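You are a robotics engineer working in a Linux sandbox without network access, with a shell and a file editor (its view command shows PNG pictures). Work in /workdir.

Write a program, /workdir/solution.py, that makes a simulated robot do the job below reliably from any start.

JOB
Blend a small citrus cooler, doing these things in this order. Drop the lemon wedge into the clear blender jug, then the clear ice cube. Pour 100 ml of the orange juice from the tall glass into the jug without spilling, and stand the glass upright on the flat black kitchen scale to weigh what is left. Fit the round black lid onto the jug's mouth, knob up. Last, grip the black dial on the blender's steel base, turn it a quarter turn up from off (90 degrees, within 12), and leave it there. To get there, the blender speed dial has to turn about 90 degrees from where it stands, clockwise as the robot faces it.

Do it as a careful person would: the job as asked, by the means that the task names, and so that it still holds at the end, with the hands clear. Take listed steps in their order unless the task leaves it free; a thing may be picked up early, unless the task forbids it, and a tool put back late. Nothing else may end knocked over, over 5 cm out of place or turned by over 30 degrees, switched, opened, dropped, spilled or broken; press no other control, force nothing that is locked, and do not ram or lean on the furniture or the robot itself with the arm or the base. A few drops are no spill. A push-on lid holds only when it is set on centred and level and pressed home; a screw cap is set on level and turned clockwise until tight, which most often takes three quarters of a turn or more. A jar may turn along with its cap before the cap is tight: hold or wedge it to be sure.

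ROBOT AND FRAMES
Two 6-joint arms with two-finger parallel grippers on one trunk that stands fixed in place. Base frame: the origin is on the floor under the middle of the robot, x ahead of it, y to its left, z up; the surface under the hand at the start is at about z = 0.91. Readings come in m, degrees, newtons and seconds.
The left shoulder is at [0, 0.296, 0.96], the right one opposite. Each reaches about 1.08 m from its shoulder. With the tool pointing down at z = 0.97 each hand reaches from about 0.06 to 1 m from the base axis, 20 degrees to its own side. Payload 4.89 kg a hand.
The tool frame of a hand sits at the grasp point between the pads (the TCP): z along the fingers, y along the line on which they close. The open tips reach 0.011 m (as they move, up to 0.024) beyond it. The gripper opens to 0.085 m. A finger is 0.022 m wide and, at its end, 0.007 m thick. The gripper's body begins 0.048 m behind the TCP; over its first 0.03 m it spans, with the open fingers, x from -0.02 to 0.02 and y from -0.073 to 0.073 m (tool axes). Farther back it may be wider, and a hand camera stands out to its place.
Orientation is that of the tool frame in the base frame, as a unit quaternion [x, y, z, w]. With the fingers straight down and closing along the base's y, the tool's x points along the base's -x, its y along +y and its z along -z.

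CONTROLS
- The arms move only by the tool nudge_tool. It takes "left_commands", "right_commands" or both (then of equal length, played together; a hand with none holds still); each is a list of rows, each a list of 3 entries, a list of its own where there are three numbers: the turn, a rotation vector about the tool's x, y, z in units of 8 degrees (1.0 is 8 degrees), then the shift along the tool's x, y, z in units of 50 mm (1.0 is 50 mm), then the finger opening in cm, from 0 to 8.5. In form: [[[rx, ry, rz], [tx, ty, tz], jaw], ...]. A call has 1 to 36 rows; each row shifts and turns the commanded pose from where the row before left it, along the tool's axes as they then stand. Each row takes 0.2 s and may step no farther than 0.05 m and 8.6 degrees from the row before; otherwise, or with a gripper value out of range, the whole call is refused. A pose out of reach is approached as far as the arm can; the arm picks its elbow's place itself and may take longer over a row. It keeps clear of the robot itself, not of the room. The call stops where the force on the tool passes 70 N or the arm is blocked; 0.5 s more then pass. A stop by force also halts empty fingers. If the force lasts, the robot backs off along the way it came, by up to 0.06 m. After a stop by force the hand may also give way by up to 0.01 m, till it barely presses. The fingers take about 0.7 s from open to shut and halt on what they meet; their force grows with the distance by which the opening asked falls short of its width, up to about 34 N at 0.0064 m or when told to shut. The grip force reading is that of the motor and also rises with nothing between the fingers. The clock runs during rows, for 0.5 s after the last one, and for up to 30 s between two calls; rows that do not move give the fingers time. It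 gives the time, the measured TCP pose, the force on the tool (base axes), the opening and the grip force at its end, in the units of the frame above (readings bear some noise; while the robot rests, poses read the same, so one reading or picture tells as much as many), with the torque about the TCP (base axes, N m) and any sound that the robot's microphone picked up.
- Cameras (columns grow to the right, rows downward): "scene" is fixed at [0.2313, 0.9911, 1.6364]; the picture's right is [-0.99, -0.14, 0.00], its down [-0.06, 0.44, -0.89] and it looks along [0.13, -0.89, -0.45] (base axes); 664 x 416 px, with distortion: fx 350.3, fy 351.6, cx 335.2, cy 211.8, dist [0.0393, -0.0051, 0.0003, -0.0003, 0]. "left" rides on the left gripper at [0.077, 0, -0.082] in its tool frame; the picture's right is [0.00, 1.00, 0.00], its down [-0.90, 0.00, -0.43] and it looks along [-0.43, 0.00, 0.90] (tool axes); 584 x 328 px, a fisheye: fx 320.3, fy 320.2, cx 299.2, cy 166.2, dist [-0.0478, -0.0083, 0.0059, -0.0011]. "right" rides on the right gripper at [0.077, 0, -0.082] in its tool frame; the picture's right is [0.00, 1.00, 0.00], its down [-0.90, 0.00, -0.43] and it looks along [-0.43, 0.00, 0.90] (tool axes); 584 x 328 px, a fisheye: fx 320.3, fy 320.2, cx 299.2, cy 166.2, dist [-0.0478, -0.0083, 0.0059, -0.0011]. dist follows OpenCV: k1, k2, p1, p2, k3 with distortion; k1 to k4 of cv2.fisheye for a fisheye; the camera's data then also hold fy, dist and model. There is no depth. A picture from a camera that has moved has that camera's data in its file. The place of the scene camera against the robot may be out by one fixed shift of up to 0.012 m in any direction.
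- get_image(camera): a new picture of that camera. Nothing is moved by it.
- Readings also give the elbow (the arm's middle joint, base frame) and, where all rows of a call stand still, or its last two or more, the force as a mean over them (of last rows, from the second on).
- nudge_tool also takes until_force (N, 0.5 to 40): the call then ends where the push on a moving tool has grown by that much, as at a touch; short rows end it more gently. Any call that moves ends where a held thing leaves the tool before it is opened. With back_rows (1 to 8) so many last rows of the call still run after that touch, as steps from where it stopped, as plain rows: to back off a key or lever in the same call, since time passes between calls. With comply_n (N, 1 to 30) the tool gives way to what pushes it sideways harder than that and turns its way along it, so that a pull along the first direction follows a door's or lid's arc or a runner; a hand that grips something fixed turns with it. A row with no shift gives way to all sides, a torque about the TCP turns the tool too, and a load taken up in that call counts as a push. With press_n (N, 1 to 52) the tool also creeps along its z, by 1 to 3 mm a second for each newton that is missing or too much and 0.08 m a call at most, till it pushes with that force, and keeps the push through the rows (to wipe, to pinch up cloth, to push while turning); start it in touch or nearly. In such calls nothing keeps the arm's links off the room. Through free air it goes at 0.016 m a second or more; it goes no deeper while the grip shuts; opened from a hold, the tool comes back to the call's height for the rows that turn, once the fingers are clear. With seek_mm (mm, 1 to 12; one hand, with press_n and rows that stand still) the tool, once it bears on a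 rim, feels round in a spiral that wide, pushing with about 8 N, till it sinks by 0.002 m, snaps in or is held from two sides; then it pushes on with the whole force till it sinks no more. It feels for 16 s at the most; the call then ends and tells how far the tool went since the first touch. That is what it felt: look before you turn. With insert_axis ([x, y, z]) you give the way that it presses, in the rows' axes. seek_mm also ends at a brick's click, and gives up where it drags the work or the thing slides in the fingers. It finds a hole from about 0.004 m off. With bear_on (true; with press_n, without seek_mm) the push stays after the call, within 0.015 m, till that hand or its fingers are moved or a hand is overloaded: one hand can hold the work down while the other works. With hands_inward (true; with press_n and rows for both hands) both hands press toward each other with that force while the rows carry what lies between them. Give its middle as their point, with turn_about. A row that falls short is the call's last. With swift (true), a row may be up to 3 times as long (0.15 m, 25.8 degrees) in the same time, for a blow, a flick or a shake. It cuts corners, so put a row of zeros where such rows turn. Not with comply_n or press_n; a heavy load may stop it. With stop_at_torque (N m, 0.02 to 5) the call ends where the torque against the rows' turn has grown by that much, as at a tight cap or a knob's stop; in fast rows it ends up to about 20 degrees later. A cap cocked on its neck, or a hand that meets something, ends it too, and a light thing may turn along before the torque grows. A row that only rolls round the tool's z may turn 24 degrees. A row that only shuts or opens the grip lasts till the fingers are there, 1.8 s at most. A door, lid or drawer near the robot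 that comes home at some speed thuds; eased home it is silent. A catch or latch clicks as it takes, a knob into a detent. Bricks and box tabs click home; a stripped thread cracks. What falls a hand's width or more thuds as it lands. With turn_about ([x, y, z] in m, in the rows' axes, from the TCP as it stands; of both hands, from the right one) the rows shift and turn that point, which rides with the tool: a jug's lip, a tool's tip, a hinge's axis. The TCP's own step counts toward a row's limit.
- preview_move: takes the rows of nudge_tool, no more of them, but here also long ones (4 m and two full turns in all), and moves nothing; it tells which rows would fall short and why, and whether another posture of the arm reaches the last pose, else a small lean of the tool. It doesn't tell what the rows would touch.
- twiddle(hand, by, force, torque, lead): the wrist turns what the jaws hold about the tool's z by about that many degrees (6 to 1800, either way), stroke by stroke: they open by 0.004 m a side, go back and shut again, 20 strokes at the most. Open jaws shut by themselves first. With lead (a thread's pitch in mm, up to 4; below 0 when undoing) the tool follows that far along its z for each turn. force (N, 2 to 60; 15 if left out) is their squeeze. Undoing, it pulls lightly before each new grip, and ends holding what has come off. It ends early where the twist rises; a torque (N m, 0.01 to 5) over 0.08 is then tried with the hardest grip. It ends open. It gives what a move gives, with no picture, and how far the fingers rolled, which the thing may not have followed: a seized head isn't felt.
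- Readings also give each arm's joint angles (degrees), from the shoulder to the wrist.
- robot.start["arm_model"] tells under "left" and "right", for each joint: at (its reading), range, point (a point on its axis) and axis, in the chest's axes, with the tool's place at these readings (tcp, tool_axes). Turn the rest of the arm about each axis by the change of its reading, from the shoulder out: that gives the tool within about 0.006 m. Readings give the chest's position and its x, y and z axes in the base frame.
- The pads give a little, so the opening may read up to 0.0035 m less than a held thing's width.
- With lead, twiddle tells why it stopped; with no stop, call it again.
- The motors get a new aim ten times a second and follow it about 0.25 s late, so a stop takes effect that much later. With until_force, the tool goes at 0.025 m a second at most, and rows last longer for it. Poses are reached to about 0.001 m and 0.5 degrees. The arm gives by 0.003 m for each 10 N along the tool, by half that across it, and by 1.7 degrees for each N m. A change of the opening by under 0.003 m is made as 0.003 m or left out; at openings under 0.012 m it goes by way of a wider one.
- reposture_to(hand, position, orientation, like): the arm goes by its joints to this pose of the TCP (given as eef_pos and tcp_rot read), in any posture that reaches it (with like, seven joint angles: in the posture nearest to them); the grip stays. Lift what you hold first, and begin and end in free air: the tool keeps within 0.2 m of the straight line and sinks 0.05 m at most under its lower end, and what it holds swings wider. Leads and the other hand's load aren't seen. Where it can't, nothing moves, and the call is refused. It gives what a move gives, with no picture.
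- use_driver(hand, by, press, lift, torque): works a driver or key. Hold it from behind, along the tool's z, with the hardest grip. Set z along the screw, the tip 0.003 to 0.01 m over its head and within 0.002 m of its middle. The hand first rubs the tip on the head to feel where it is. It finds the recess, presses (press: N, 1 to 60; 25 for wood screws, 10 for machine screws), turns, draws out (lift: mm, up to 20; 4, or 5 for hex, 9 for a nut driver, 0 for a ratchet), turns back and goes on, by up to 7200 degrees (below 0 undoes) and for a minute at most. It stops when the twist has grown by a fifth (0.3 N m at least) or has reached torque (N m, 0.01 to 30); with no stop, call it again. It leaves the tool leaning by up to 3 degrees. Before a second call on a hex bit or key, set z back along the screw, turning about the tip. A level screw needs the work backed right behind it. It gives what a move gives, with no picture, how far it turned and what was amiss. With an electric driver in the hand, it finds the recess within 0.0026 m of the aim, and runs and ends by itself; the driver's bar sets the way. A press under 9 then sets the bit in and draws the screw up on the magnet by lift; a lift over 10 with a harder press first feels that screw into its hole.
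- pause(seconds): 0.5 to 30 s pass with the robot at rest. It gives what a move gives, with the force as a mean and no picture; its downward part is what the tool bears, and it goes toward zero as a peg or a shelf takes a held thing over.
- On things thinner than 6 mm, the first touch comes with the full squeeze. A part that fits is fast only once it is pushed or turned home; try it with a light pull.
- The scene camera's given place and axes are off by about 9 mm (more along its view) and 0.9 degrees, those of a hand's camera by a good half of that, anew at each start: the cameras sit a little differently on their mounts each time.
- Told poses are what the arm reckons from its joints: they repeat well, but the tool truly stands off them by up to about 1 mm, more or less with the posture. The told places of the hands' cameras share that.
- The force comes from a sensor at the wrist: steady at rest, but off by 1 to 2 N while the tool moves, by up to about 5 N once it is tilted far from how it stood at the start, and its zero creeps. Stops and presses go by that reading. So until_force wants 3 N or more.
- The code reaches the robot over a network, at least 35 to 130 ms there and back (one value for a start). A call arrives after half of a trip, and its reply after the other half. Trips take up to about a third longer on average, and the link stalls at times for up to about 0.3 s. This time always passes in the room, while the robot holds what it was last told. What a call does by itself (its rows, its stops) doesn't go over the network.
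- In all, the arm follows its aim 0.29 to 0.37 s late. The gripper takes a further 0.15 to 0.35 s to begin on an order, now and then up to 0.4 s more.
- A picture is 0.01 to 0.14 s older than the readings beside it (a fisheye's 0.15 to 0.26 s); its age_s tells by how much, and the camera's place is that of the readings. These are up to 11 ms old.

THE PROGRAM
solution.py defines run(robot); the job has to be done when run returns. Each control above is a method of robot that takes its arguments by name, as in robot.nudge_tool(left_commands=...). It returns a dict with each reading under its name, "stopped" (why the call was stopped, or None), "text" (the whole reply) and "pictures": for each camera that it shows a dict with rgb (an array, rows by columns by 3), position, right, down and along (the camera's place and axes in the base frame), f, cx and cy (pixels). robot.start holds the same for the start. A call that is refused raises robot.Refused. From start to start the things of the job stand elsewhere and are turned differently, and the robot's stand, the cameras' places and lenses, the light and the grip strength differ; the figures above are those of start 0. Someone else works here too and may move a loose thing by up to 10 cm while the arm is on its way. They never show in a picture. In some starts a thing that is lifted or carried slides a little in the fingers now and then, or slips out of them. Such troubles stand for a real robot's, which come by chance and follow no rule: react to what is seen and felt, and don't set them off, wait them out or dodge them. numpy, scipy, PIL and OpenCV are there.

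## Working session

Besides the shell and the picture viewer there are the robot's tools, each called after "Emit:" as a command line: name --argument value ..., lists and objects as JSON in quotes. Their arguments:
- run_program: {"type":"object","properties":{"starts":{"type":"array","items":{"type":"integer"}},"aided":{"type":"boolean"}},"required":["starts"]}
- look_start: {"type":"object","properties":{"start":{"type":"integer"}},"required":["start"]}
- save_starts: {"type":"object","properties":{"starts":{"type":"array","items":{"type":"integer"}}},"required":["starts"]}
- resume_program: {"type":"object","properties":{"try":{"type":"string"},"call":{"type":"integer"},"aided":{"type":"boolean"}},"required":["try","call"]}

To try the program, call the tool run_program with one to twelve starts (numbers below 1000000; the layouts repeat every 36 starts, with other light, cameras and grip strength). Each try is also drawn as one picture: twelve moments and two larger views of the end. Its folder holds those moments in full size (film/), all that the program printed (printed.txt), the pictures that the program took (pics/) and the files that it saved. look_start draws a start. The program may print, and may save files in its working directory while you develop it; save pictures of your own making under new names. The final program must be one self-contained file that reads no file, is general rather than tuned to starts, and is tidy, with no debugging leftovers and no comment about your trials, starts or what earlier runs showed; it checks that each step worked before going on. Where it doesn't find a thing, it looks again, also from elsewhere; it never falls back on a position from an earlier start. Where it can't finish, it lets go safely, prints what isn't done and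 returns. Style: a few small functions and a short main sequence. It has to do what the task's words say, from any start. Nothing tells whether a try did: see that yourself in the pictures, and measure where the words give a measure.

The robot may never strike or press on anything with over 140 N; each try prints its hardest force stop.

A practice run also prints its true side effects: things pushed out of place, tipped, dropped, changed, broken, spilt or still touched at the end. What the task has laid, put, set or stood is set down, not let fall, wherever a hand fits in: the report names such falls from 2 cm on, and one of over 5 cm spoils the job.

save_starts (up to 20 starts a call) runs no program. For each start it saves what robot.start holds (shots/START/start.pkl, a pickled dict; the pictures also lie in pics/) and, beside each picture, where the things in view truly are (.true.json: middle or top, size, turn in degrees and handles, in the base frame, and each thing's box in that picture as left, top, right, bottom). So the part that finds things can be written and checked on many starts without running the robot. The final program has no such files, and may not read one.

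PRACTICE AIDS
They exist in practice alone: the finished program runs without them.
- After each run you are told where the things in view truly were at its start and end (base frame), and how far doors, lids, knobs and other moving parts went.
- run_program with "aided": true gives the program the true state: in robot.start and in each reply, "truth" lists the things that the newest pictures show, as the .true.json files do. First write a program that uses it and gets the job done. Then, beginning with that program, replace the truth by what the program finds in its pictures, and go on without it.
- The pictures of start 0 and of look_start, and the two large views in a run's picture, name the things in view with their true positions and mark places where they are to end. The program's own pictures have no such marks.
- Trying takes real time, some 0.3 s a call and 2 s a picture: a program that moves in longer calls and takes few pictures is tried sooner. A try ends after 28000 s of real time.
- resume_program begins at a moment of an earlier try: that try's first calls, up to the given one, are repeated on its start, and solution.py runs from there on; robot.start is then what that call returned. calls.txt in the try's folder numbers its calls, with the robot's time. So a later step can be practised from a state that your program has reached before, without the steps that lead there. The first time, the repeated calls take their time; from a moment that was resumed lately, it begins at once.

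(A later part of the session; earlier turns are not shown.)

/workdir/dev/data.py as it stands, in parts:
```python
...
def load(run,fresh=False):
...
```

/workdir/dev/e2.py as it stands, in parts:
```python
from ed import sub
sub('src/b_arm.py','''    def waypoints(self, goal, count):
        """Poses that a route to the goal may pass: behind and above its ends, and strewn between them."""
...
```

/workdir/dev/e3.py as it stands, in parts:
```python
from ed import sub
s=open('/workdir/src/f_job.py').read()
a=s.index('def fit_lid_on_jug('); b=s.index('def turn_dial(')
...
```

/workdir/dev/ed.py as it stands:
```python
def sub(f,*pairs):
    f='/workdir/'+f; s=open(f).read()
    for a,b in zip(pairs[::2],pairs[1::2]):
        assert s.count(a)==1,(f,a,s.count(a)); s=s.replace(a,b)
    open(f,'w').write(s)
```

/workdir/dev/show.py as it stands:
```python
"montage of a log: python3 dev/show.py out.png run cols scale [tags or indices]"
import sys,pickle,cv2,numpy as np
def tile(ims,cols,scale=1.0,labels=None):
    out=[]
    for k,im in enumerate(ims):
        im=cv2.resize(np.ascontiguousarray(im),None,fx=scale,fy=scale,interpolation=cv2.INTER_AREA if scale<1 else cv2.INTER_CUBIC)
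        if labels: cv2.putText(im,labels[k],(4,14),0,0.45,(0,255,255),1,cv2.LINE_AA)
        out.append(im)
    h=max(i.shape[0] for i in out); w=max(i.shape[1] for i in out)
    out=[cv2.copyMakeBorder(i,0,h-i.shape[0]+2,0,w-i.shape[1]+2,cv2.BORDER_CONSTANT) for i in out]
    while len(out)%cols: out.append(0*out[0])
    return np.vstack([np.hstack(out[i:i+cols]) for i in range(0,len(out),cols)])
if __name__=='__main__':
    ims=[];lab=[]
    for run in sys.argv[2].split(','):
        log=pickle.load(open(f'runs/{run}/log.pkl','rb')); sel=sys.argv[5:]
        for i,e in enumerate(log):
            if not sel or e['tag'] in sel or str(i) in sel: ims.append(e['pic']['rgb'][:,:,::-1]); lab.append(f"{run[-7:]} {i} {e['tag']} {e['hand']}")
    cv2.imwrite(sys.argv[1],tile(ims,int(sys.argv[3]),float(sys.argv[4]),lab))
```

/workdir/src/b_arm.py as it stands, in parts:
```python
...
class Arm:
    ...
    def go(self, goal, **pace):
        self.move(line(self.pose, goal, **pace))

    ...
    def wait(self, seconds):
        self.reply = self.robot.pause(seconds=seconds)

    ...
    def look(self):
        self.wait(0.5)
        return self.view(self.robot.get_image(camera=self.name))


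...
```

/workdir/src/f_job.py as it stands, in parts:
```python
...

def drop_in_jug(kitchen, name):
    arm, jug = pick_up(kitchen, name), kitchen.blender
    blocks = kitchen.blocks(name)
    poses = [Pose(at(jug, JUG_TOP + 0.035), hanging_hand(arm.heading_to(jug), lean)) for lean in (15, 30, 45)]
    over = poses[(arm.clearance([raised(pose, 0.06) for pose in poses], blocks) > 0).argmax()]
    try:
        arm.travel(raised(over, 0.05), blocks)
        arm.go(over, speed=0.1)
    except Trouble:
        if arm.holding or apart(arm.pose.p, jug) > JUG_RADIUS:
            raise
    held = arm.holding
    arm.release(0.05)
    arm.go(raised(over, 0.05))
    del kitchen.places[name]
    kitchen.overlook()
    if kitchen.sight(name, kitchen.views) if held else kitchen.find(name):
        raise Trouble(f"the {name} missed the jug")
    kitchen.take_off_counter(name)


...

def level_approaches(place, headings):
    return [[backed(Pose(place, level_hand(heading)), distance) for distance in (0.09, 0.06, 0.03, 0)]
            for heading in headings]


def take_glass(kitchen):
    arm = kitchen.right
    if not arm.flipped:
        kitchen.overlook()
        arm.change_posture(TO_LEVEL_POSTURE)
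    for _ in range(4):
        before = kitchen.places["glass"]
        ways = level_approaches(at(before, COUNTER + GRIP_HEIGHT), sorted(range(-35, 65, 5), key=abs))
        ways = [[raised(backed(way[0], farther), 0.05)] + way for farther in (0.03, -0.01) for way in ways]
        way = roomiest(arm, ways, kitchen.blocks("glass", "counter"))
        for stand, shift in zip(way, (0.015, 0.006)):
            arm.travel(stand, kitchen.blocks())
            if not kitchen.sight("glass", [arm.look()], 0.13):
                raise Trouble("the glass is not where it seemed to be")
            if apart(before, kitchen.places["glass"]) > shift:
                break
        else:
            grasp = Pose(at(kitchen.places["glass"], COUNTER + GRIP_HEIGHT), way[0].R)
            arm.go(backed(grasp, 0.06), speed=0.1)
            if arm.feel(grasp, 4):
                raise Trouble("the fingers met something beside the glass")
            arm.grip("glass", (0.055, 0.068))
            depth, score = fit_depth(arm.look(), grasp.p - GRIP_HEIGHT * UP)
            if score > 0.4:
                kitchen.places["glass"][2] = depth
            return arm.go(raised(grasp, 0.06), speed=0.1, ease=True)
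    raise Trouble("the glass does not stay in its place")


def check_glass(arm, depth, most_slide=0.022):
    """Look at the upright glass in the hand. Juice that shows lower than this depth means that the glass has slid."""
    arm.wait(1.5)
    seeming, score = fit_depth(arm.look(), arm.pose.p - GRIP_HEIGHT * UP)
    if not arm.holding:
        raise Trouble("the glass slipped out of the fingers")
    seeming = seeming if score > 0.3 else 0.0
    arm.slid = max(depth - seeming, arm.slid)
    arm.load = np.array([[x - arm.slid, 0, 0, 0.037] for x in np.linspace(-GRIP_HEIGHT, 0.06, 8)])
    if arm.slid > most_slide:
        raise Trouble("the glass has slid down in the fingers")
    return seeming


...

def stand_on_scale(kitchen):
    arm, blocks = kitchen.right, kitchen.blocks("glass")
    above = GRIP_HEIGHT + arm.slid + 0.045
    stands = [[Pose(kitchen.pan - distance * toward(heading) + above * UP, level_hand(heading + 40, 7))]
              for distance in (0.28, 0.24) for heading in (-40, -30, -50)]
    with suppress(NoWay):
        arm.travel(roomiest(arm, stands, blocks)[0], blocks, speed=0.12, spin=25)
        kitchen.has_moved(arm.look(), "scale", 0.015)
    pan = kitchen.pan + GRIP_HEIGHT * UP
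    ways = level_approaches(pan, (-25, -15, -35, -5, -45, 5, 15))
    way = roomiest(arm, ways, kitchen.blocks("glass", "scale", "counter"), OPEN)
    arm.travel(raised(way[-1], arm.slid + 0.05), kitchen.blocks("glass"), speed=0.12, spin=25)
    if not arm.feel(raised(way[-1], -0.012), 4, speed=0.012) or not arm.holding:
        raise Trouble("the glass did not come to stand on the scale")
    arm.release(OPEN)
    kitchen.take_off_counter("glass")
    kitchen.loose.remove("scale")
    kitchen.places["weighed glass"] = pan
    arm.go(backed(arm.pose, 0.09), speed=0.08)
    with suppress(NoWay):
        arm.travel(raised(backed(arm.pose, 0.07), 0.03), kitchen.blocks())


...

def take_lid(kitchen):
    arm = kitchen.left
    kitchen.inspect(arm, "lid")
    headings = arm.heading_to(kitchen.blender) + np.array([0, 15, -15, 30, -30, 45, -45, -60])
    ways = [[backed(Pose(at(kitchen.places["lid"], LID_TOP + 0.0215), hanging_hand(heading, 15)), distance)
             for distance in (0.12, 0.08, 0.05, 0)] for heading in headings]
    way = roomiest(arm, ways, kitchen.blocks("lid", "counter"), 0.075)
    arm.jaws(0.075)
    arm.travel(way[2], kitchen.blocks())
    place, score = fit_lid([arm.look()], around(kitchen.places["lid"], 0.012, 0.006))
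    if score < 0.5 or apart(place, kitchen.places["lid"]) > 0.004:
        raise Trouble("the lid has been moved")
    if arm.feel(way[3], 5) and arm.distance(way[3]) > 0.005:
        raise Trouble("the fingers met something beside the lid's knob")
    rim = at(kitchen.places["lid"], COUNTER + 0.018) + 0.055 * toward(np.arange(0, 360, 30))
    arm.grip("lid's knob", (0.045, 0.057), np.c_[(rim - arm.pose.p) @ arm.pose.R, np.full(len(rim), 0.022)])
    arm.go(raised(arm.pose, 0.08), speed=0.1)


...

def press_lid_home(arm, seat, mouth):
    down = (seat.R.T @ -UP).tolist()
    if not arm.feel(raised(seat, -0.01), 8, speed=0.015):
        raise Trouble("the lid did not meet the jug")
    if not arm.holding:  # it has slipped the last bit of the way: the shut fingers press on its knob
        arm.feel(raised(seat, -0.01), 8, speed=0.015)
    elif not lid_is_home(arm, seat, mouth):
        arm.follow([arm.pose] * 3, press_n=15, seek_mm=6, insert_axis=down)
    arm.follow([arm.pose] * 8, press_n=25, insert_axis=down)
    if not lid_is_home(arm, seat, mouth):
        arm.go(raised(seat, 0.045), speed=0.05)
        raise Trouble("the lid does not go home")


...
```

```bash
cd /workdir/dev; python3 - <<'EOF'
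from ed import sub
sub('src/f_job.py','''    arm.wait(1.5)
''','''    arm.wait(1.5)  # for the juice to stop sloshing
''','''def take_glass(kitchen):
''','''def take_glass(kitchen):
    """Come up to the glass with a level hand, looking on the way; grip it, measure its juice and lift it."""
''','''def stand_on_scale(kitchen):
''','''def stand_on_scale(kitchen):
    """Look where the scale is now, lower the glass until the pan bears it, and let go."""
''','''def take_lid(kitchen):
''','''def take_lid(kitchen):
    """Grip the lid by its knob and lift it."""
''','''def press_lid_home(arm, seat, mouth):
''','''def press_lid_home(arm, seat, mouth):
    """Lower the lid into the jug's mouth, feel round if it bears on the rim, and press it down."""
''','''def drop_in_jug(kitchen, name):
''','''def drop_in_jug(kitchen, name):
    """Let the lemon or the ice go over the jug's mouth, and see that it has not come down on the counter."""
''','''def level_approaches(place, headings):
''','''def level_approaches(place, headings):
    """For each heading, the poses by which a level hand comes up to this place."""
''')
sub('src/b_arm.py','''        self.wait(0.5)
''','''        self.wait(0.5)  # pictures lag behind the readings
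''')
EOF
python3 smoke.py 503 13 2>&1 | tail -6; cd ..; cat src/*.py > solution.py; awk 'length>120' solution.py; grep -n -i -E "truth|open\(|pickle|start [0-9]|trial|debug" solution.py; wc -l solution.py; cp solution.py dev/final_a.py
```

```text
start 503 About 107 ml have left the glass.
The job is done.
   sim 174 cpu 10
start 13 About 107 ml have left the glass.
The job is done.
   sim 176 cpu 18
1267 solution.py
```

Emit:
run_program --starts '[520,521,522,523,524,525,526,527,529,530,531,532]' --aided false

```text
start 520: the program ran to its end; ended at 275 s after 252 calls; force stops 0; side effects: none; picture: runs/044_start520/film.png
truly, at the start (base frame, m): lemon wedge middle [0.421, -0.215, 0.918]; blender jug middle [0.6, 0.045, 1.163], turned -90.0 degrees; ice cube middle [0.428, 0.082, 0.922], turned -22.0 degrees; tall glass middle [0.54, -0.1, 0.985], turned -90.0 degrees; kitchen scale pan top [0.596, -0.25, 0.928], turned -90.0 degrees; blender lid middle [0.427, 0.258, 0.929], turned 179.0 degrees; blender speed dial middle [0.507, 0.07, 0.995], turned to 0.0 degrees (shut 0.0, open 120.0); kitchen scale tare button middle [0.492, -0.305, 0.929], slid to -0.0 (shut 0.0, open 0.002); kitchen scale middle [0.578, -0.25, 0.919], turned -90.0 degrees
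truly, at the end (base frame, m): lemon wedge middle [0.593, 0.101, 1.095]; blender jug middle [0.6, 0.045, 1.163], turned -90.0 degrees; ice cube middle [0.631, 0.084, 1.099], turned -64.0 degrees; tall glass middle [0.596, -0.251, 1.003], turned -117.0 degrees; kitchen scale pan top [0.596, -0.25, 0.928], turned -90.0 degrees; blender lid middle [0.601, 0.071, 1.272], turned 177.0 degrees; blender speed dial middle [0.507, 0.07, 0.995], turned to 92.2 degrees (shut 0.0, open 120.0); kitchen scale tare button middle [0.492, -0.305, 0.929], slid to -0.0 (shut 0.0, open 0.002); kitchen scale middle [0.578, -0.25, 0.919], turned -90.0 degrees
truly, parts that move: blender speed dial turns from 0 (shut) to 120 (open) degrees: 0 at the start, 0 to 92.2 on the way, 92.2 at the end; kitchen scale tare button slides from 0 (shut) to 2 (open) mm: -0 at the start, -0 to -0 on the way, -0 at the end; kettle switch turns from 0 (shut) to 14 (open) degrees: 0 at the start, 0 to 0 on the way, 0 at the end; top sink unit drawer slides from 0 (shut) to 475 (open) mm: 0 at the start, 0 to 0 on the way, 0 at the end; kettle lid turns from 0 (shut) to 82 (open) degrees: -0 at the start, -0 to -0 on the way, -0 at the end
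About 98 ml have left the glass.
Trouble: the lid has been moved.
The job is done.

start 521: the program ran to its end; ended at 249 s after 222 calls; force stops 0; side effects: none; picture: runs/044_start521/film.png
truly, at the start (base frame, m): lemon wedge middle [0.413, -0.056, 0.918]; blender jug middle [0.55, 0.045, 1.163], turned -90.0 degrees; ice cube middle [0.34, 0.085, 0.922], turned 178.0 degrees; tall glass middle [0.49, -0.1, 0.985], turned -90.0 degrees; kitchen scale pan top [0.546, -0.25, 0.928], turned -90.0 degrees; blender lid middle [0.446, 0.297, 0.929], turned 82.0 degrees; blender speed dial middle [0.457, 0.07, 0.995], turned to 0.0 degrees (shut 0.0, open 120.0); kitchen scale tare button middle [0.442, -0.305, 0.929], slid to -0.0 (shut 0.0, open 0.002); kitchen scale middle [0.528, -0.25, 0.919], turned -90.0 degrees; blender drive middle [0.55, 0.07, 1.056], turned to 0.0 degrees (shut 0.0, open 180.0); blender middle [0.55, 0.07, 0.985], turned -90.0 degrees
truly, at the end (base frame, m): lemon wedge middle [0.565, 0.044, 1.095]; blender jug middle [0.55, 0.045, 1.163], turned -90.0 degrees; ice cube middle [0.518, 0.063, 1.098], turned -71.0 degrees; tall glass middle [0.548, -0.25, 1.003], turned -116.0 degrees; kitchen scale pan top [0.546, -0.25, 0.928], turned -90.0 degrees; blender lid middle [0.548, 0.07, 1.272], turned 82.0 degrees; blender speed dial middle [0.457, 0.07, 0.995], turned to 88.1 degrees (shut 0.0, open 120.0); kitchen scale tare button middle [0.442, -0.305, 0.929], slid to -0.0 (shut 0.0, open 0.002); kitchen scale middle [0.528, -0.25, 0.919], turned -90.0 degrees; blender middle [0.55, 0.07, 0.985], turned -90.0 degrees; kettle lid middle [0.669, 0.485, 1.125], turned to -0.0 degrees (shut 0.0,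 open 82.0)
truly, parts that move: blender speed dial turns from 0 (shut) to 120 (open) degrees: 0 at the start, 0 to 88.1 on the way, 88.1 at the end; kitchen scale tare button slides from 0 (shut) to 2 (open) mm: -0 at the start, -0 to -0 on the way, -0 at the end; blender drive turns from 0 (shut) to 180 (open) degrees: 0 at the start, 0 to 0 on the way, 0 at the end; kettle lid turns from 0 (shut) to 82 (open) degrees: -0 at the start, -0 to -0 on the way, -0 at the end; kettle switch turns from 0 (shut) to 14 (open) degrees: 0 at the start, 0 to 0 on the way, 0 at the end; top sink unit drawer slides from 0 (shut) to 475 (open) mm: 0 at the start, 0 to 0 on the way, 0 at the end; second sink unit drawer slides from 0 (shut) to 475 (open) mm: 0 at the start, 0 to 0 on the way, 0 at the end
About 100 ml have left the glass.
The job is done.

start 522: the program ran to its end; ended at 314 s after 280 calls; force stops 0; side effects: none; picture: runs/044_start522/film.png
truly, at the start (base frame, m): lemon wedge middle [0.461, -0.088, 0.918]; blender jug middle [0.6, -0.005, 1.163], turned -90.0 degrees; ice cube middle [0.376, 0.1, 0.922], turned -49.0 degrees; tall glass middle [0.54, -0.15, 0.985], turned -90.0 degrees; kitchen scale pan top [0.596, -0.3, 0.928], turned -90.0 degrees; blender lid middle [0.458, 0.264, 0.929], turned 38.0 degrees; blender speed dial middle [0.507, 0.02, 0.995], turned to 0.0 degrees (shut 0.0, open 120.0)
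truly, at the end (base frame, m): lemon wedge middle [0.628, 0.006, 1.095]; blender jug middle [0.6, -0.005, 1.163], turned -90.0 degrees; ice cube middle [0.568, 0.011, 1.098], turned 15.0 degrees; tall glass middle [0.598, -0.302, 1.003], turned -106.0 degrees; kitchen scale pan top [0.596, -0.3, 0.928], turned -90.0 degrees; blender lid middle [0.599, 0.02, 1.272], turned 38.0 degrees; blender speed dial middle [0.507, 0.02, 0.995], turned to 91.6 degrees (shut 0.0, open 120.0); kitchen scale tare button middle [0.492, -0.355, 0.929], slid to -0.0 (shut 0.0, open 0.002); blender middle [0.6, 0.02, 0.985], turned -90.0 degrees; kitchen scale middle [0.578, -0.3, 0.919], turned -90.0 degrees
truly, parts that move: blender speed dial turns from 0 (shut) to 120 (open) degrees: 0 at the start, 0 to 97.4 on the way, 91.6 at the end; kitchen scale tare button slides from 0 (shut) to 2 (open) mm: -0 at the start, -0 to -0 on the way, -0 at the end; blender drive turns from 0 (shut) to 180 (open) degrees: 0 at the start, 0 to 0 on the way, 0 at the end; kettle switch turns from 0 (shut) to 14 (open) degrees: 0 at the start, 0 to 0 on the way, 0 at the end; top sink unit drawer slides from 0 (shut) to 475 (open) mm: 0 at the start, 0 to 0 on the way, 0 at the end; kettle lid turns from 0 (shut) to 82 (open) degrees: -0 at the start, -0 to -0 on the way, -0 at the end; second sink unit drawer slides from 0 (shut) to 475 (open) mm: 0 at the start, 0 to 0 on the way, 0 at the end
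Trouble: the glass has slid down in the fingers.
About 102 ml have left the glass.
The job is done.

start 523: the program ran to its end; ended at 251 s after 227 calls; force stops 0; side effects: none; picture: runs/044_start523/film.png
truly, at the start (base frame, m): lemon wedge middle [0.436, 0.033, 0.918]; blender jug middle [0.6, 0.045, 1.163], turned -90.0 degrees; ice cube middle [0.624, 0.183, 0.922], turned -174.0 degrees; tall glass middle [0.569, -0.106, 0.985], turned -99.0 degrees; kitchen scale pan top [0.596, -0.25, 0.928], turned -90.0 degrees; blender lid middle [0.485, 0.327, 0.929], turned 7.0 degrees; blender speed dial middle [0.507, 0.07, 0.995], turned to 0.0 degrees (shut 0.0, open 120.0)
truly, at the end (base frame, m): lemon wedge middle [0.58, 0.047, 1.101]; blender jug middle [0.6, 0.045, 1.163], turned -90.0 degrees; tall glass middle [0.6, -0.252, 1.003], turned -128.0 degrees; kitchen scale pan top [0.596, -0.25, 0.928], turned -90.0 degrees; blender lid middle [0.599, 0.07, 1.272], turned 4.0 degrees; blender speed dial middle [0.507, 0.07, 0.995], turned to 88.7 degrees (shut 0.0, open 120.0); kitchen scale tare button middle [0.492, -0.305, 0.929], slid to -0.0 (shut 0.0, open 0.002); kitchen scale middle [0.578, -0.25, 0.919], turned -90.0 degrees
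truly, parts that move: blender speed dial turns from 0 (shut) to 120 (open) degrees: 0 at the start, 0 to 88.7 on the way, 88.7 at the end; kettle switch turns from 0 (shut) to 14 (open) degrees: 0 at the start, 0 to 0 on the way, 0 at the end; kitchen scale tare button slides from 0 (shut) to 2 (open) mm: -0 at the start, -0 to -0 on the way, -0 at the end; kettle lid turns from 0 (shut) to 82 (open) degrees: -0 at the start, -0 to -0 on the way, -0 at the end; top sink unit drawer slides from 0 (shut) to 475 (open) mm: 0 at the start, 0 to 0 on the way, 0 at the end; second sink unit drawer slides from 0 (shut) to 475 (open) mm: 0 at the start, 0 to 0 on the way, 0 at the end
About 101 ml have left the glass.
The job is done.

start 524: the program ran to its end; ended at 263 s after 240 calls; force stops 0; side effects: none; picture: runs/044_start524/film.png
truly, at the start (base frame, m): lemon wedge middle [0.456, -0.002, 0.918]; blender jug middle [0.6, 0.095, 1.163], turned -90.0 degrees; ice cube middle [0.439, 0.364, 0.922], turned 79.0 degrees; tall glass middle [0.54, -0.05, 0.985], turned -90.0 degrees; kitchen scale pan top [0.596, -0.2, 0.928], turned -90.0 degrees; blender lid middle [0.48, 0.25, 0.929], turned -90.0 degrees; blender speed dial middle [0.507, 0.12, 0.995], turned to 0.0 degrees (shut 0.0, open 120.0); kitchen scale tare button middle [0.492, -0.255, 0.929], slid to -0.0 (shut 0.0, open 0.002); kitchen scale middle [0.578, -0.2, 0.919], turned -90.0 degrees
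truly, at the end (base frame, m): lemon wedge middle [0.581, 0.098, 1.106]; blender jug middle [0.6, 0.095, 1.163], turned -90.0 degrees; tall glass middle [0.596, -0.195, 1.003], turned -115.0 degrees; kitchen scale pan top [0.596, -0.2, 0.928], turned -90.0 degrees; blender lid middle [0.598, 0.121, 1.272], turned -90.0 degrees; blender speed dial middle [0.507, 0.119, 0.995], turned to 91.6 degrees (shut 0.0, open 120.0); kitchen scale tare button middle [0.492, -0.255, 0.929], slid to -0.0 (shut 0.0, open 0.002); kitchen scale middle [0.578, -0.2, 0.919], turned -90.0 degrees
truly, parts that move: blender speed dial turns from 0 (shut) to 120 (open) degrees: 0 at the start, 0 to 91.6 on the way, 91.6 at the end; kitchen scale tare button slides from 0 (shut) to 2 (open) mm: -0 at the start, -0 to -0 on the way, -0 at the end; kettle switch turns from 0 (shut) to 14 (open) degrees: 0 at the start, 0 to 0 on the way, 0 at the end; top sink unit drawer slides from 0 (shut) to 475 (open) mm: 0 at the start, 0 to 0 on the way, 0 at the end; kettle lid turns from 0 (shut) to 82 (open) degrees: -0 at the start, -0 to -0 on the way, -0 at the end; second sink unit drawer slides from 0 (shut) to 475 (open) mm: 0 at the start, 0 to 0 on the way, 0 at the end
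About 100 ml have left the glass.
The job is done.

start 525: the program ran to its end; ended at 249 s after 230 calls; force stops 0; side effects: none; picture: runs/044_start525/film.png
truly, at the start (base frame, m): lemon wedge middle [0.449, -0.035, 0.918]; blender jug middle [0.65, 0.095, 1.163], turned -90.0 degrees; ice cube middle [0.48, 0.053, 0.922], turned 27.0 degrees; tall glass middle [0.631, -0.063, 0.985], turned -167.0 degrees; kitchen scale pan top [0.646, -0.2, 0.928], turned -90.0 degrees; blender lid middle [0.538, 0.358, 0.929], turned 78.0 degrees; blender speed dial middle [0.557, 0.12, 0.995], turned to 0.0 degrees (shut 0.0, open 120.0)
truly, at the end (base frame, m): lemon wedge middle [0.622, 0.119, 1.099]; blender jug middle [0.65, 0.095, 1.163], turned -90.0 degrees; ice cube middle [0.673, 0.146, 1.098], turned -137.0 degrees; tall glass middle [0.65, -0.201, 1.003], turned 168.0 degrees; kitchen scale pan top [0.646, -0.2, 0.928], turned -90.0 degrees; blender lid middle [0.65, 0.121, 1.272], turned 77.0 degrees; blender speed dial middle [0.557, 0.12, 0.995], turned to 87.6 degrees (shut 0.0, open 120.0); kitchen scale tare button middle [0.542, -0.255, 0.929], slid to -0.0 (shut 0.0, open 0.002); kitchen scale middle [0.628, -0.2, 0.919], turned -90.0 degrees
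truly, parts that move: blender speed dial turns from 0 (shut) to 120 (open) degrees: 0 at the start, 0 to 87.6 on the way, 87.6 at the end; kitchen scale tare button slides from 0 (shut) to 2 (open) mm: -0 at the start, -0 to -0 on the way, -0 at the end; bottle cooler door turns from 0 (shut) to 112 (open) degrees: 0 at the start, 0 to 0 on the way, 0 at the end; kettle switch turns from 0 (shut) to 14 (open) degrees: 0 at the start, 0 to 0 on the way, 0 at the end; top sink unit drawer slides from 0 (shut) to 475 (open) mm: 0 at the start, 0 to 0 on the way, 0 at the end; kettle lid turns from 0 (shut) to 82 (open) degrees: -0 at the start, -0 to -0 on the way, -0 at the end; second sink unit drawer slides from 0 (shut) to 475 (open) mm: 0 at the start, 0 to 0 on the way, 0 at the end
About 97 ml have left the glass.
The job is done.

start 526: the program ran to its end; ended at 248 s after 228 calls; force stops 0; side effects: none; picture: runs/044_start526/film.png
truly, at the start (base frame, m): lemon wedge middle [0.452, -0.136, 0.918]; blender jug middle [0.6, -0.005, 1.163], turned -90.0 degrees; ice cube middle [0.396, 0.251, 0.922], turned 175.0 degrees; tall glass middle [0.561, -0.15, 0.985], turned -2.0 degrees; kitchen scale pan top [0.596, -0.3, 0.928], turned -90.0 degrees; blender lid middle [0.507, 0.193, 0.929], turned -3.0 degrees; blender speed dial middle [0.507, 0.02, 0.995], turned to 0.0 degrees (shut 0.0, open 120.0)
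truly, at the end (base frame, m): lemon wedge middle [0.612, 0.036, 1.098]; blender jug middle [0.6, -0.005, 1.163], turned -90.0 degrees; ice cube middle [0.568, 0.01, 1.098], turned -164.0 degrees; tall glass middle [0.602, -0.303, 1.003], turned -25.0 degrees; kitchen scale pan top [0.596, -0.3, 0.928], turned -90.0 degrees; blender lid middle [0.6, 0.02, 1.272], turned -10.0 degrees; blender speed dial middle [0.507, 0.02, 0.995], turned to 89.1 degrees (shut 0.0, open 120.0); kitchen scale tare button middle [0.492, -0.355, 0.929], slid to -0.0 (shut 0.0, open 0.002); blender middle [0.6, 0.02, 0.985], turned -90.0 degrees; kitchen scale middle [0.578, -0.3, 0.919], turned -90.0 degrees
truly, parts that move: blender speed dial turns from 0 (shut) to 120 (open) degrees: 0 at the start, 0 to 89.1 on the way, 89.1 at the end; blender drive turns from 0 (shut) to 180 (open) degrees: 0 at the start, 0 to 0 on the way, 0 at the end; kitchen scale tare button slides from 0 (shut) to 2 (open) mm: -0 at the start, -0 to -0 on the way, -0 at the end; bottle cooler door turns from 0 (shut) to 112 (open) degrees: 0 at the start, 0 to 0 on the way, 0 at the end; kettle switch turns from 0 (shut) to 14 (open) degrees: 0 at the start, 0 to 0 on the way, 0 at the end; top sink unit drawer slides from 0 (shut) to 475 (open) mm: 0 at the start, 0 to 0 on the way, 0 at the end; kettle lid turns from 0 (shut) to 82 (open) degrees: -0 at the start, -0 to -0 on the way, -0 at the end; second sink unit drawer slides from 0 (shut) to 475 (open) mm: 0 at the start, 0 to 0 on the way, 0 at the end
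About 95 ml have left the glass.
The job is done.

start 527: the program ran to its end; ended at 286 s after 256 calls; force stops 0; side effects: none; picture: runs/044_start527/film.png
truly, at the start (base frame, m): lemon wedge middle [0.488, -0.008, 0.918]; blender jug middle [0.65, 0.045, 1.163], turned -90.0 degrees; ice cube middle [0.504, -0.08, 0.922], turned 41.0 degrees; tall glass middle [0.608, -0.107, 0.985], turned 70.0 degrees; kitchen scale pan top [0.646, -0.25, 0.928], turned -90.0 degrees; blender lid middle [0.516, 0.273, 0.929], turned 59.0 degrees; blender speed dial middle [0.557, 0.07, 0.995], turned to 0.0 degrees (shut 0.0, open 120.0)
truly, at the end (base frame, m): lemon wedge middle [0.624, 0.054, 1.099]; blender jug middle [0.65, 0.045, 1.163], turned -90.0 degrees; tall glass middle [0.648, -0.251, 1.003], turned 46.0 degrees; kitchen scale pan top [0.646, -0.25, 0.928], turned -90.0 degrees; blender lid middle [0.649, 0.071, 1.272], turned 59.0 degrees; blender speed dial middle [0.557, 0.07, 0.995], turned to 87.7 degrees (shut 0.0, open 120.0); kitchen scale tare button middle [0.542, -0.305, 0.929], slid to -0.0 (shut 0.0, open 0.002)
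truly, parts that move: blender speed dial turns from 0 (shut) to 120 (open) degrees: 0 at the start, 0 to 87.7 on the way, 87.7 at the end; kitchen scale tare button slides from 0 (shut) to 2 (open) mm: -0 at the start, -0 to -0 on the way, -0 at the end; bottle cooler door turns from 0 (shut) to 112 (open) degrees: 0 at the start, 0 to 0 on the way, 0 at the end; kettle switch turns from 0 (shut) to 14 (open) degrees: 0 at the start, 0 to 0 on the way, 0 at the end; top sink unit drawer slides from 0 (shut) to 475 (open) mm: 0 at the start, 0 to 0 on the way, 0 at the end; kettle lid turns from 0 (shut) to 82 (open) degrees: -0 at the start, -0 to -0 on the way, -0 at the end; second sink unit drawer slides from 0 (shut) to 475 (open) mm: 0 at the start, 0 to 0 on the way, 0 at the end
About 97 ml have left the glass.
Trouble: the lid has been moved.
The job is done.

start 529: the program ran to its end; ended at 257 s after 230 calls; force stops 0; side effects: none; picture: runs/044_start529/film.png
truly, at the start (base frame, m): lemon wedge middle [0.383, -0.003, 0.918]; blender jug middle [0.6, 0.045, 1.163], turned -90.0 degrees; ice cube middle [0.374, 0.118, 0.922], turned 126.0 degrees; tall glass middle [0.556, -0.108, 0.985], turned 127.0 degrees; kitchen scale pan top [0.596, -0.25, 0.928], turned -90.0 degrees; blender lid middle [0.504, 0.334, 0.929], turned -91.0 degrees; blender speed dial middle [0.507, 0.07, 0.995], turned to 0.0 degrees (shut 0.0, open 120.0)
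truly, at the end (base frame, m): lemon wedge middle [0.605, 0.1, 1.102]; blender jug middle [0.6, 0.045, 1.163], turned -90.0 degrees; tall glass middle [0.599, -0.249, 1.003], turned 102.0 degrees; kitchen scale pan top [0.596, -0.25, 0.928], turned -90.0 degrees; blender lid middle [0.599, 0.071, 1.272], turned -91.0 degrees; blender speed dial middle [0.507, 0.07, 0.995], turned to 89.7 degrees (shut 0.0, open 120.0); kitchen scale tare button middle [0.492, -0.305, 0.929], slid to -0.0 (shut 0.0, open 0.002); kitchen scale middle [0.578, -0.25, 0.919], turned -90.0 degrees; blender middle [0.6, 0.07, 0.985], turned -90.0 degrees
truly, parts that move: blender speed dial turns from 0 (shut) to 120 (open) degrees: 0 at the start, 0 to 89.7 on the way, 89.7 at the end; kettle switch turns from 0 (shut) to 14 (open) degrees: 0 at the start, 0 to 0 on the way, 0 at the end; kitchen scale tare button slides from 0 (shut) to 2 (open) mm: -0 at the start, -0 to -0 on the way, -0 at the end; top sink unit drawer slides from 0 (shut) to 475 (open) mm: 0 at the start, 0 to 0 on the way, 0 at the end; kettle lid turns from 0 (shut) to 82 (open) degrees: -0 at the start, -0 to -0 on the way, -0 at the end; second sink unit drawer slides from 0 (shut) to 475 (open) mm: 0 at the start, 0 to 0 on the way, 0 at the end
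About 98 ml have left the glass.
The job is done.

start 530: the program ran to its end; ended at 246 s after 222 calls; force stops 0; side effects: none; picture: runs/044_start530/film.png
truly, at the start (base frame, m): lemon wedge middle [0.491, 0.007, 0.918]; blender jug middle [0.65, 0.095, 1.163], turned -90.0 degrees; ice cube middle [0.467, -0.06, 0.922], turned 48.0 degrees; tall glass middle [0.592, -0.062, 0.985], turned -164.0 degrees; kitchen scale pan top [0.646, -0.2, 0.928], turned -90.0 degrees; blender lid middle [0.554, 0.336, 0.929], turned 34.0 degrees; blender speed dial middle [0.557, 0.12, 0.995], turned to 0.0 degrees (shut 0.0, open 120.0); kitchen scale tare button middle [0.542, -0.255, 0.929], slid to -0.0 (shut 0.0, open 0.002); kitchen scale middle [0.628, -0.2, 0.919], turned -90.0 degrees
truly, at the end (base frame, m): lemon wedge middle [0.651, 0.09, 1.102]; blender jug middle [0.65, 0.095, 1.163], turned -90.0 degrees; ice cube middle [0.642, 0.154, 1.099], turned -164.0 degrees; tall glass middle [0.648, -0.201, 1.003], turned 171.0 degrees; kitchen scale pan top [0.646, -0.2, 0.928], turned -90.0 degrees; blender lid middle [0.65, 0.121, 1.272], turned 34.0 degrees; blender speed dial middle [0.557, 0.12, 0.995], turned to 88.5 degrees (shut 0.0, open 120.0); kitchen scale tare button middle [0.542, -0.255, 0.929], slid to -0.0 (shut 0.0, open 0.002); kitchen scale middle [0.628, -0.2, 0.919], turned -90.0 degrees
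truly, parts that move: blender speed dial turns from 0 (shut) to 120 (open) degrees: 0 at the start, 0 to 88.5 on the way, 88.5 at the end; kitchen scale tare button slides from 0 (shut) to 2 (open) mm: -0 at the start, -0 to -0 on the way, -0 at the end; bottle cooler door turns from 0 (shut) to 112 (open) degrees: 0 at the start, 0 to 0 on the way, 0 at the end; kettle switch turns from 0 (shut) to 14 (open) degrees: 0 at the start, 0 to 0 on the way, 0 at the end; top sink unit drawer slides from 0 (shut) to 475 (open) mm: 0 at the start, 0 to 0 on the way, 0 at the end; kettle lid turns from 0 (shut) to 82 (open) degrees: -0 at the start, -0 to -0 on the way, -0 at the end; second sink unit drawer slides from 0 (shut) to 475 (open) mm: 0 at the start, 0 to 0 on the way, 0 at the end
About 101 ml have left the glass.
The job is done.

start 531: the program ran to its end; ended at 271 s after 224 calls; force stops 0; side effects: none; picture: runs/044_start531/film.png
truly, at the start (base frame, m): lemon wedge middle [0.406, 0.007, 0.918]; blender jug middle [0.6, 0.045, 1.163], turned -90.0 degrees; ice cube middle [0.486, 0.001, 0.922], turned -175.0 degrees; tall glass middle [0.456, -0.085, 0.985], turned 55.0 degrees; kitchen scale pan top [0.596, -0.25, 0.928], turned -90.0 degrees; blender lid middle [0.458, 0.32, 0.929], turned -21.0 degrees; blender speed dial middle [0.507, 0.07, 0.995], turned to 0.0 degrees (shut 0.0, open 120.0)
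truly, at the end (base frame, m): lemon wedge middle [0.626, 0.056, 1.1]; blender jug middle [0.6, 0.045, 1.163], turned -90.0 degrees; ice cube middle [0.567, 0.076, 1.098], turned -8.0 degrees; tall glass middle [0.601, -0.253, 1.003], turned 27.0 degrees; kitchen scale pan top [0.596, -0.25, 0.928], turned -90.0 degrees; blender lid middle [0.599, 0.071, 1.272], turned -19.0 degrees; blender speed dial middle [0.507, 0.071, 0.995], turned to 92.5 degrees (shut 0.0, open 120.0); kitchen scale tare button middle [0.492, -0.305, 0.929], slid to -0.0 (shut 0.0, open 0.002); kitchen scale middle [0.578, -0.25, 0.919], turned -90.0 degrees
truly, parts that move: blender speed dial turns from 0 (shut) to 120 (open) degrees: 0 at the start, 0 to 92.5 on the way, 92.5 at the end; kitchen scale tare button slides from 0 (shut) to 2 (open) mm: -0 at the start, -0 to -0 on the way, -0 at the end; kettle switch turns from 0 (shut) to 14 (open) degrees: 0 at the start, 0 to 0 on the way, 0 at the end; top sink unit drawer slides from 0 (shut) to 475 (open) mm: 0 at the start, 0 to 0 on the way, 0 at the end; kettle lid turns from 0 (shut) to 82 (open) degrees: -0 at the start, -0 to -0 on the way, -0 at the end; second sink unit drawer slides from 0 (shut) to 475 (open) mm: 0 at the start, 0 to 0 on the way, 0 at the end
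About 99 ml have left the glass.
The job is done.

start 532: the program ran to its end; ended at 250 s after 222 calls; force stops 0; side effects: none; picture: runs/044_start532/film.png
truly, at the start (base frame, m): lemon wedge middle [0.392, -0.209, 0.918]; blender jug middle [0.6, 0.045, 1.163], turned -90.0 degrees; ice cube middle [0.394, -0.086, 0.922], turned 142.0 degrees; tall glass middle [0.54, -0.1, 0.985], turned -90.0 degrees; kitchen scale pan top [0.596, -0.25, 0.928], turned -90.0 degrees; blender lid middle [0.44, 0.422, 0.929], turned -168.0 degrees; blender speed dial middle [0.507, 0.07, 0.995], turned to 0.0 degrees (shut 0.0, open 120.0); kitchen scale tare button middle [0.492, -0.305, 0.929], slid to -0.0 (shut 0.0, open 0.002); kitchen scale middle [0.578, -0.25, 0.919], turned -90.0 degrees
truly, at the end (base frame, m): lemon wedge middle [0.592, 0.1, 1.096]; blender jug middle [0.6, 0.045, 1.163], turned -90.0 degrees; tall glass middle [0.599, -0.252, 1.003], turned -111.0 degrees; kitchen scale pan top [0.596, -0.25, 0.928], turned -90.0 degrees; blender lid middle [0.6, 0.07, 1.272], turned -164.0 degrees; blender speed dial middle [0.507, 0.07, 0.995], turned to 94.7 degrees (shut 0.0, open 120.0); kitchen scale tare button middle [0.492, -0.305, 0.929], slid to -0.0 (shut 0.0, open 0.002); kitchen scale middle [0.578, -0.25, 0.919], turned -90.0 degrees
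truly, parts that move: blender speed dial turns from 0 (shut) to 120 (open) degrees: 0 at the start, 0 to 94.7 on the way, 94.7 at the end; kitchen scale tare button slides from 0 (shut) to 2 (open) mm: -0 at the start, -0 to -0 on the way, -0 at the end; bottle cooler door turns from 0 (shut) to 112 (open) degrees: 0 at the start, 0 to 0 on the way, 0 at the end; kettle switch turns from 0 (shut) to 14 (open) degrees: 0 at the start, 0 to 0 on the way, 0 at the end; top sink unit drawer slides from 0 (shut) to 475 (open) mm: 0 at the start, 0 to 0 on the way, 0 at the end; kettle lid turns from 0 (shut) to 82 (open) degrees: -0 at the start, -0 to -0 on the way, -0 at the end; second sink unit drawer slides from 0 (shut) to 475 (open) mm: 0 at the start, 0 to 0 on the way, 0 at the end
About 101 ml have left the glass.
The job is done.
```

```bash
cd /workdir; ls runs/044_start523/pics | tr '\n' ' '; cat runs/044_start523/pics/$(ls runs/044_start523/pics | grep json | sed -n 10p) | head -c 600; cat > dev/v3.py <<'EOF'
"scale displays from the pictures that a plain run took"
import sys,glob,json,cv2,numpy as np
from show import tile
ims=[];lab=[]
for run in sorted(sum([glob.glob('/workdir/runs/%s*'%a) for a in sys.argv[1:]],[])):
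    F=sorted(glob.glob(run+'/pics/*.png')); J=[json.load(open(f[:-4]+'.json')) if glob.glob(f[:-4]+'.json') else {} for f in F]
    k=[i for i,(f,j) in enumerate(zip(F,J)) if 'right' in f.split('/')[-1] and j.get('position',[0,0,9])[2]<1.2 and j['along'][1]<-0.05 and j['position'][1]<0 and i+1<len(F) and 'left' in F[i+1].split('/')[-1] and i>14]
    im=cv2.imread(F[k[-1]]); ims.append(im[30:,150:500]); lab.append(run.split('/')[-1])
cv2.imwrite('/workdir/dev/v.png',tile(ims,4,0.8,lab))
EOF
cd dev; python3 v3.py 044
```

```text
000_left.json 000_left.png 000_right.json 000_right.png 000_scene.json 000_scene.png 009_left.json 009_left.png 011_right.json 011_right.png 017_left.json 017_left.png 023_left.json 023_left.png 030_left.json 030_left.png 057_left.json 057_left.png 059_right.json 059_right.png 065_left.json 065_left.png 072_left.json 072_left.png 098_left.json 098_left.png 101_right.json 101_right.png 103_left.json 103_left.png 105_right.json 105_right.png 114_right.json 114_right.png 119_right.json 119_right.png 127_right.json 127_right.png 133_right.json 133_right.png 142_right.json 142_right.png 153_right.json 153_right.png 161_right.json 161_right.png 175_right.json 175_right.png 181_left.json 181_left.png 183_right.json 183_right.png 188_left.json 188_left.png 193_left.json 193_left.png 200_left.json 200_left.png 208_left.json 208_left.png 231_right.json 231_right.png 253_right.json 253_right.png {"position": [0.1994, -0.1661, 1.4023], "right": [-0.1761, 0.9844, -0.001], "down": [0.7805, 0.1402, 0.6092], "along": [0.5998, 0.1065, -0.793], "f": 320.3, "cx": 299.2, "cy": 166.2, "fy": 320.2, "dist": [-0.0478, -0.0083, 0.0059, -0.0011], "model": "fisheye", "age_s": 0.234}
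```

View /workdir/dev/v.png

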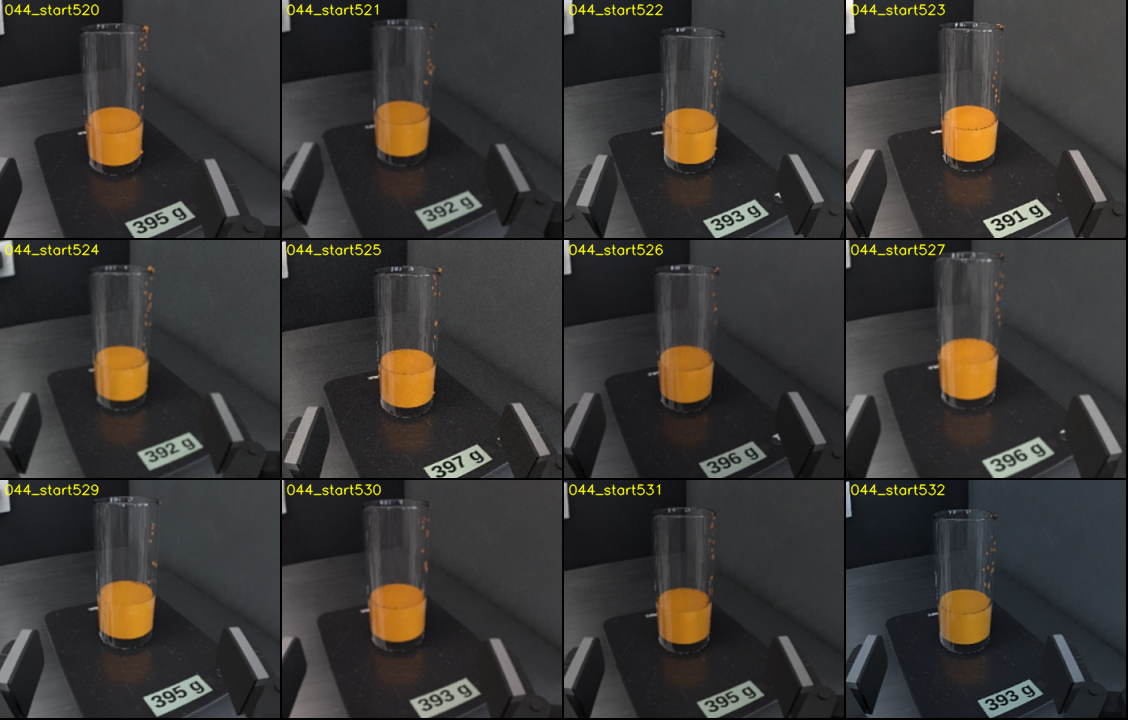

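```bash
cd /workdir; cmp solution.py dev/final_a.py && echo same; ls runs | grep ^044; cat runs/044_start523/printed.txt; cat runs/044_start523/calls.txt | head -150
```

```text
same
044_start520
044_start521
044_start522
044_start523
044_start524
044_start525
044_start526
044_start527
044_start529
044_start530
044_start531
044_start532
About 101 ml have left the glass.
The job is done.
1 4.9 s preview_move
2 5.0 s preview_move
3 6.9 s nudge_tool
4 6.9 s preview_move
5 7.0 s preview_move
6 8.6 s nudge_tool
7 9.6 s pause
8 9.7 s get_image
9 11.3 s pause
10 11.3 s get_image
11 19.9 s preview_move
12 19.9 s preview_move
13 22.4 s nudge_tool
14 23.5 s pause
15 23.5 s get_image
16 25.9 s preview_move
17 26.0 s preview_move
18 27.7 s nudge_tool
19 28.7 s pause
20 28.8 s get_image
21 31.1 s nudge_tool
22 31.1 s preview_move
23 31.2 s preview_move
24 33.1 s nudge_tool
25 34.1 s pause
26 34.2 s get_image
27 34.6 s preview_move
28 35.9 s nudge_tool
29 36.0 s preview_move
30 38.5 s nudge_tool
31 40.2 s nudge_tool
32 40.2 s preview_move
33 41.9 s nudge_tool
34 42.1 s preview_move
35 42.1 s preview_move
36 45.7 s nudge_tool
37 45.8 s preview_move
38 47.1 s nudge_tool
39 48.6 s nudge_tool
40 48.6 s preview_move
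41 49.8 s nudge_tool
42 51.2 s nudge_tool
43 51.3 s preview_move
44 51.4 s preview_move
45 54.5 s nudge_tool
46 54.5 s preview_move
47 55.4 s nudge_tool
48 56.5 s pause
49 56.5 s get_image
50 58.2 s pause
51 58.3 s get_image
52 60.9 s preview_move
53 60.9 s preview_move
54 63.8 s nudge_tool
55 64.9 s pause
56 64.9 s get_image
57 67.0 s nudge_tool
58 67.1 s preview_move
59 67.1 s preview_move
60 69.6 s nudge_tool
61 70.7 s pause
62 70.7 s get_image
63 71.0 s preview_move
64 72.3 s nudge_tool
65 72.3 s preview_move
66 74.8 s nudge_tool
67 77.0 s nudge_tool
68 77.0 s preview_move
69 78.7 s nudge_tool
70 78.8 s preview_move
71 78.9 s preview_move
72 82.6 s nudge_tool
73 82.6 s preview_move
74 83.5 s nudge_tool
75 83.6 s preview_move
76 84.9 s nudge_tool
77 86.2 s nudge_tool
78 86.2 s preview_move
79 87.3 s nudge_tool
80 88.8 s nudge_tool
81 88.9 s preview_move
82 88.9 s preview_move
83 91.8 s nudge_tool
84 92.9 s pause
85 92.9 s get_image
86 94.0 s pause
87 94.1 s get_image
88 96.5 s pause
89 96.6 s get_image
90 97.6 s pause
91 97.7 s get_image
92 101.7 s reposture_to
93 105.0 s reposture_to
94 105.1 s preview_move
95 105.1 s preview_move
96 107.2 s nudge_tool
97 108.3 s pause
98 108.3 s get_image
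99 108.6 s preview_move
100 108.6 s preview_move
101 109.7 s nudge_tool
102 110.8 s pause
103 110.8 s get_image
104 111.0 s preview_move
105 112.1 s nudge_tool
106 112.2 s preview_move
107 115.3 s nudge_tool
108 117.4 s nudge_tool
109 118.5 s pause
110 118.5 s get_image
111 118.6 s preview_move
112 120.7 s nudge_tool
113 122.8 s pause
114 123.8 s pause
115 123.9 s get_image
116 125.5 s preview_move
117 125.6 s preview_move
118 131.1 s nudge_tool
119 131.2 s preview_move
120 132.1 s nudge_tool
121 134.1 s pause
122 135.2 s pause
123 135.2 s get_image
124 135.3 s preview_move
125 140.2 s nudge_tool
126 140.2 s preview_move
127 147.5 s nudge_tool
128 147.6 s preview_move
129 151.1 s nudge_tool
130 153.2 s pause
131 154.2 s pause
132 154.3 s get_image
133 154.4 s preview_move
134 154.5 s preview_move
135 159.8 s nudge_tool
136 159.8 s preview_move
137 160.8 s nudge_tool
138 161.8 s pause
139 161.8 s get_image
140 162.1 s preview_move
141 162.1 s preview_move
142 166.0 s nudge_tool
143 166.1 s preview_move
144 171.2 s nudge_tool
145 172.7 s nudge_tool
146 172.7 s preview_move
147 174.6 s nudge_tool
148 174.7 s preview_move
149 174.7 s preview_move
150 175.8 s nudge_tool
```

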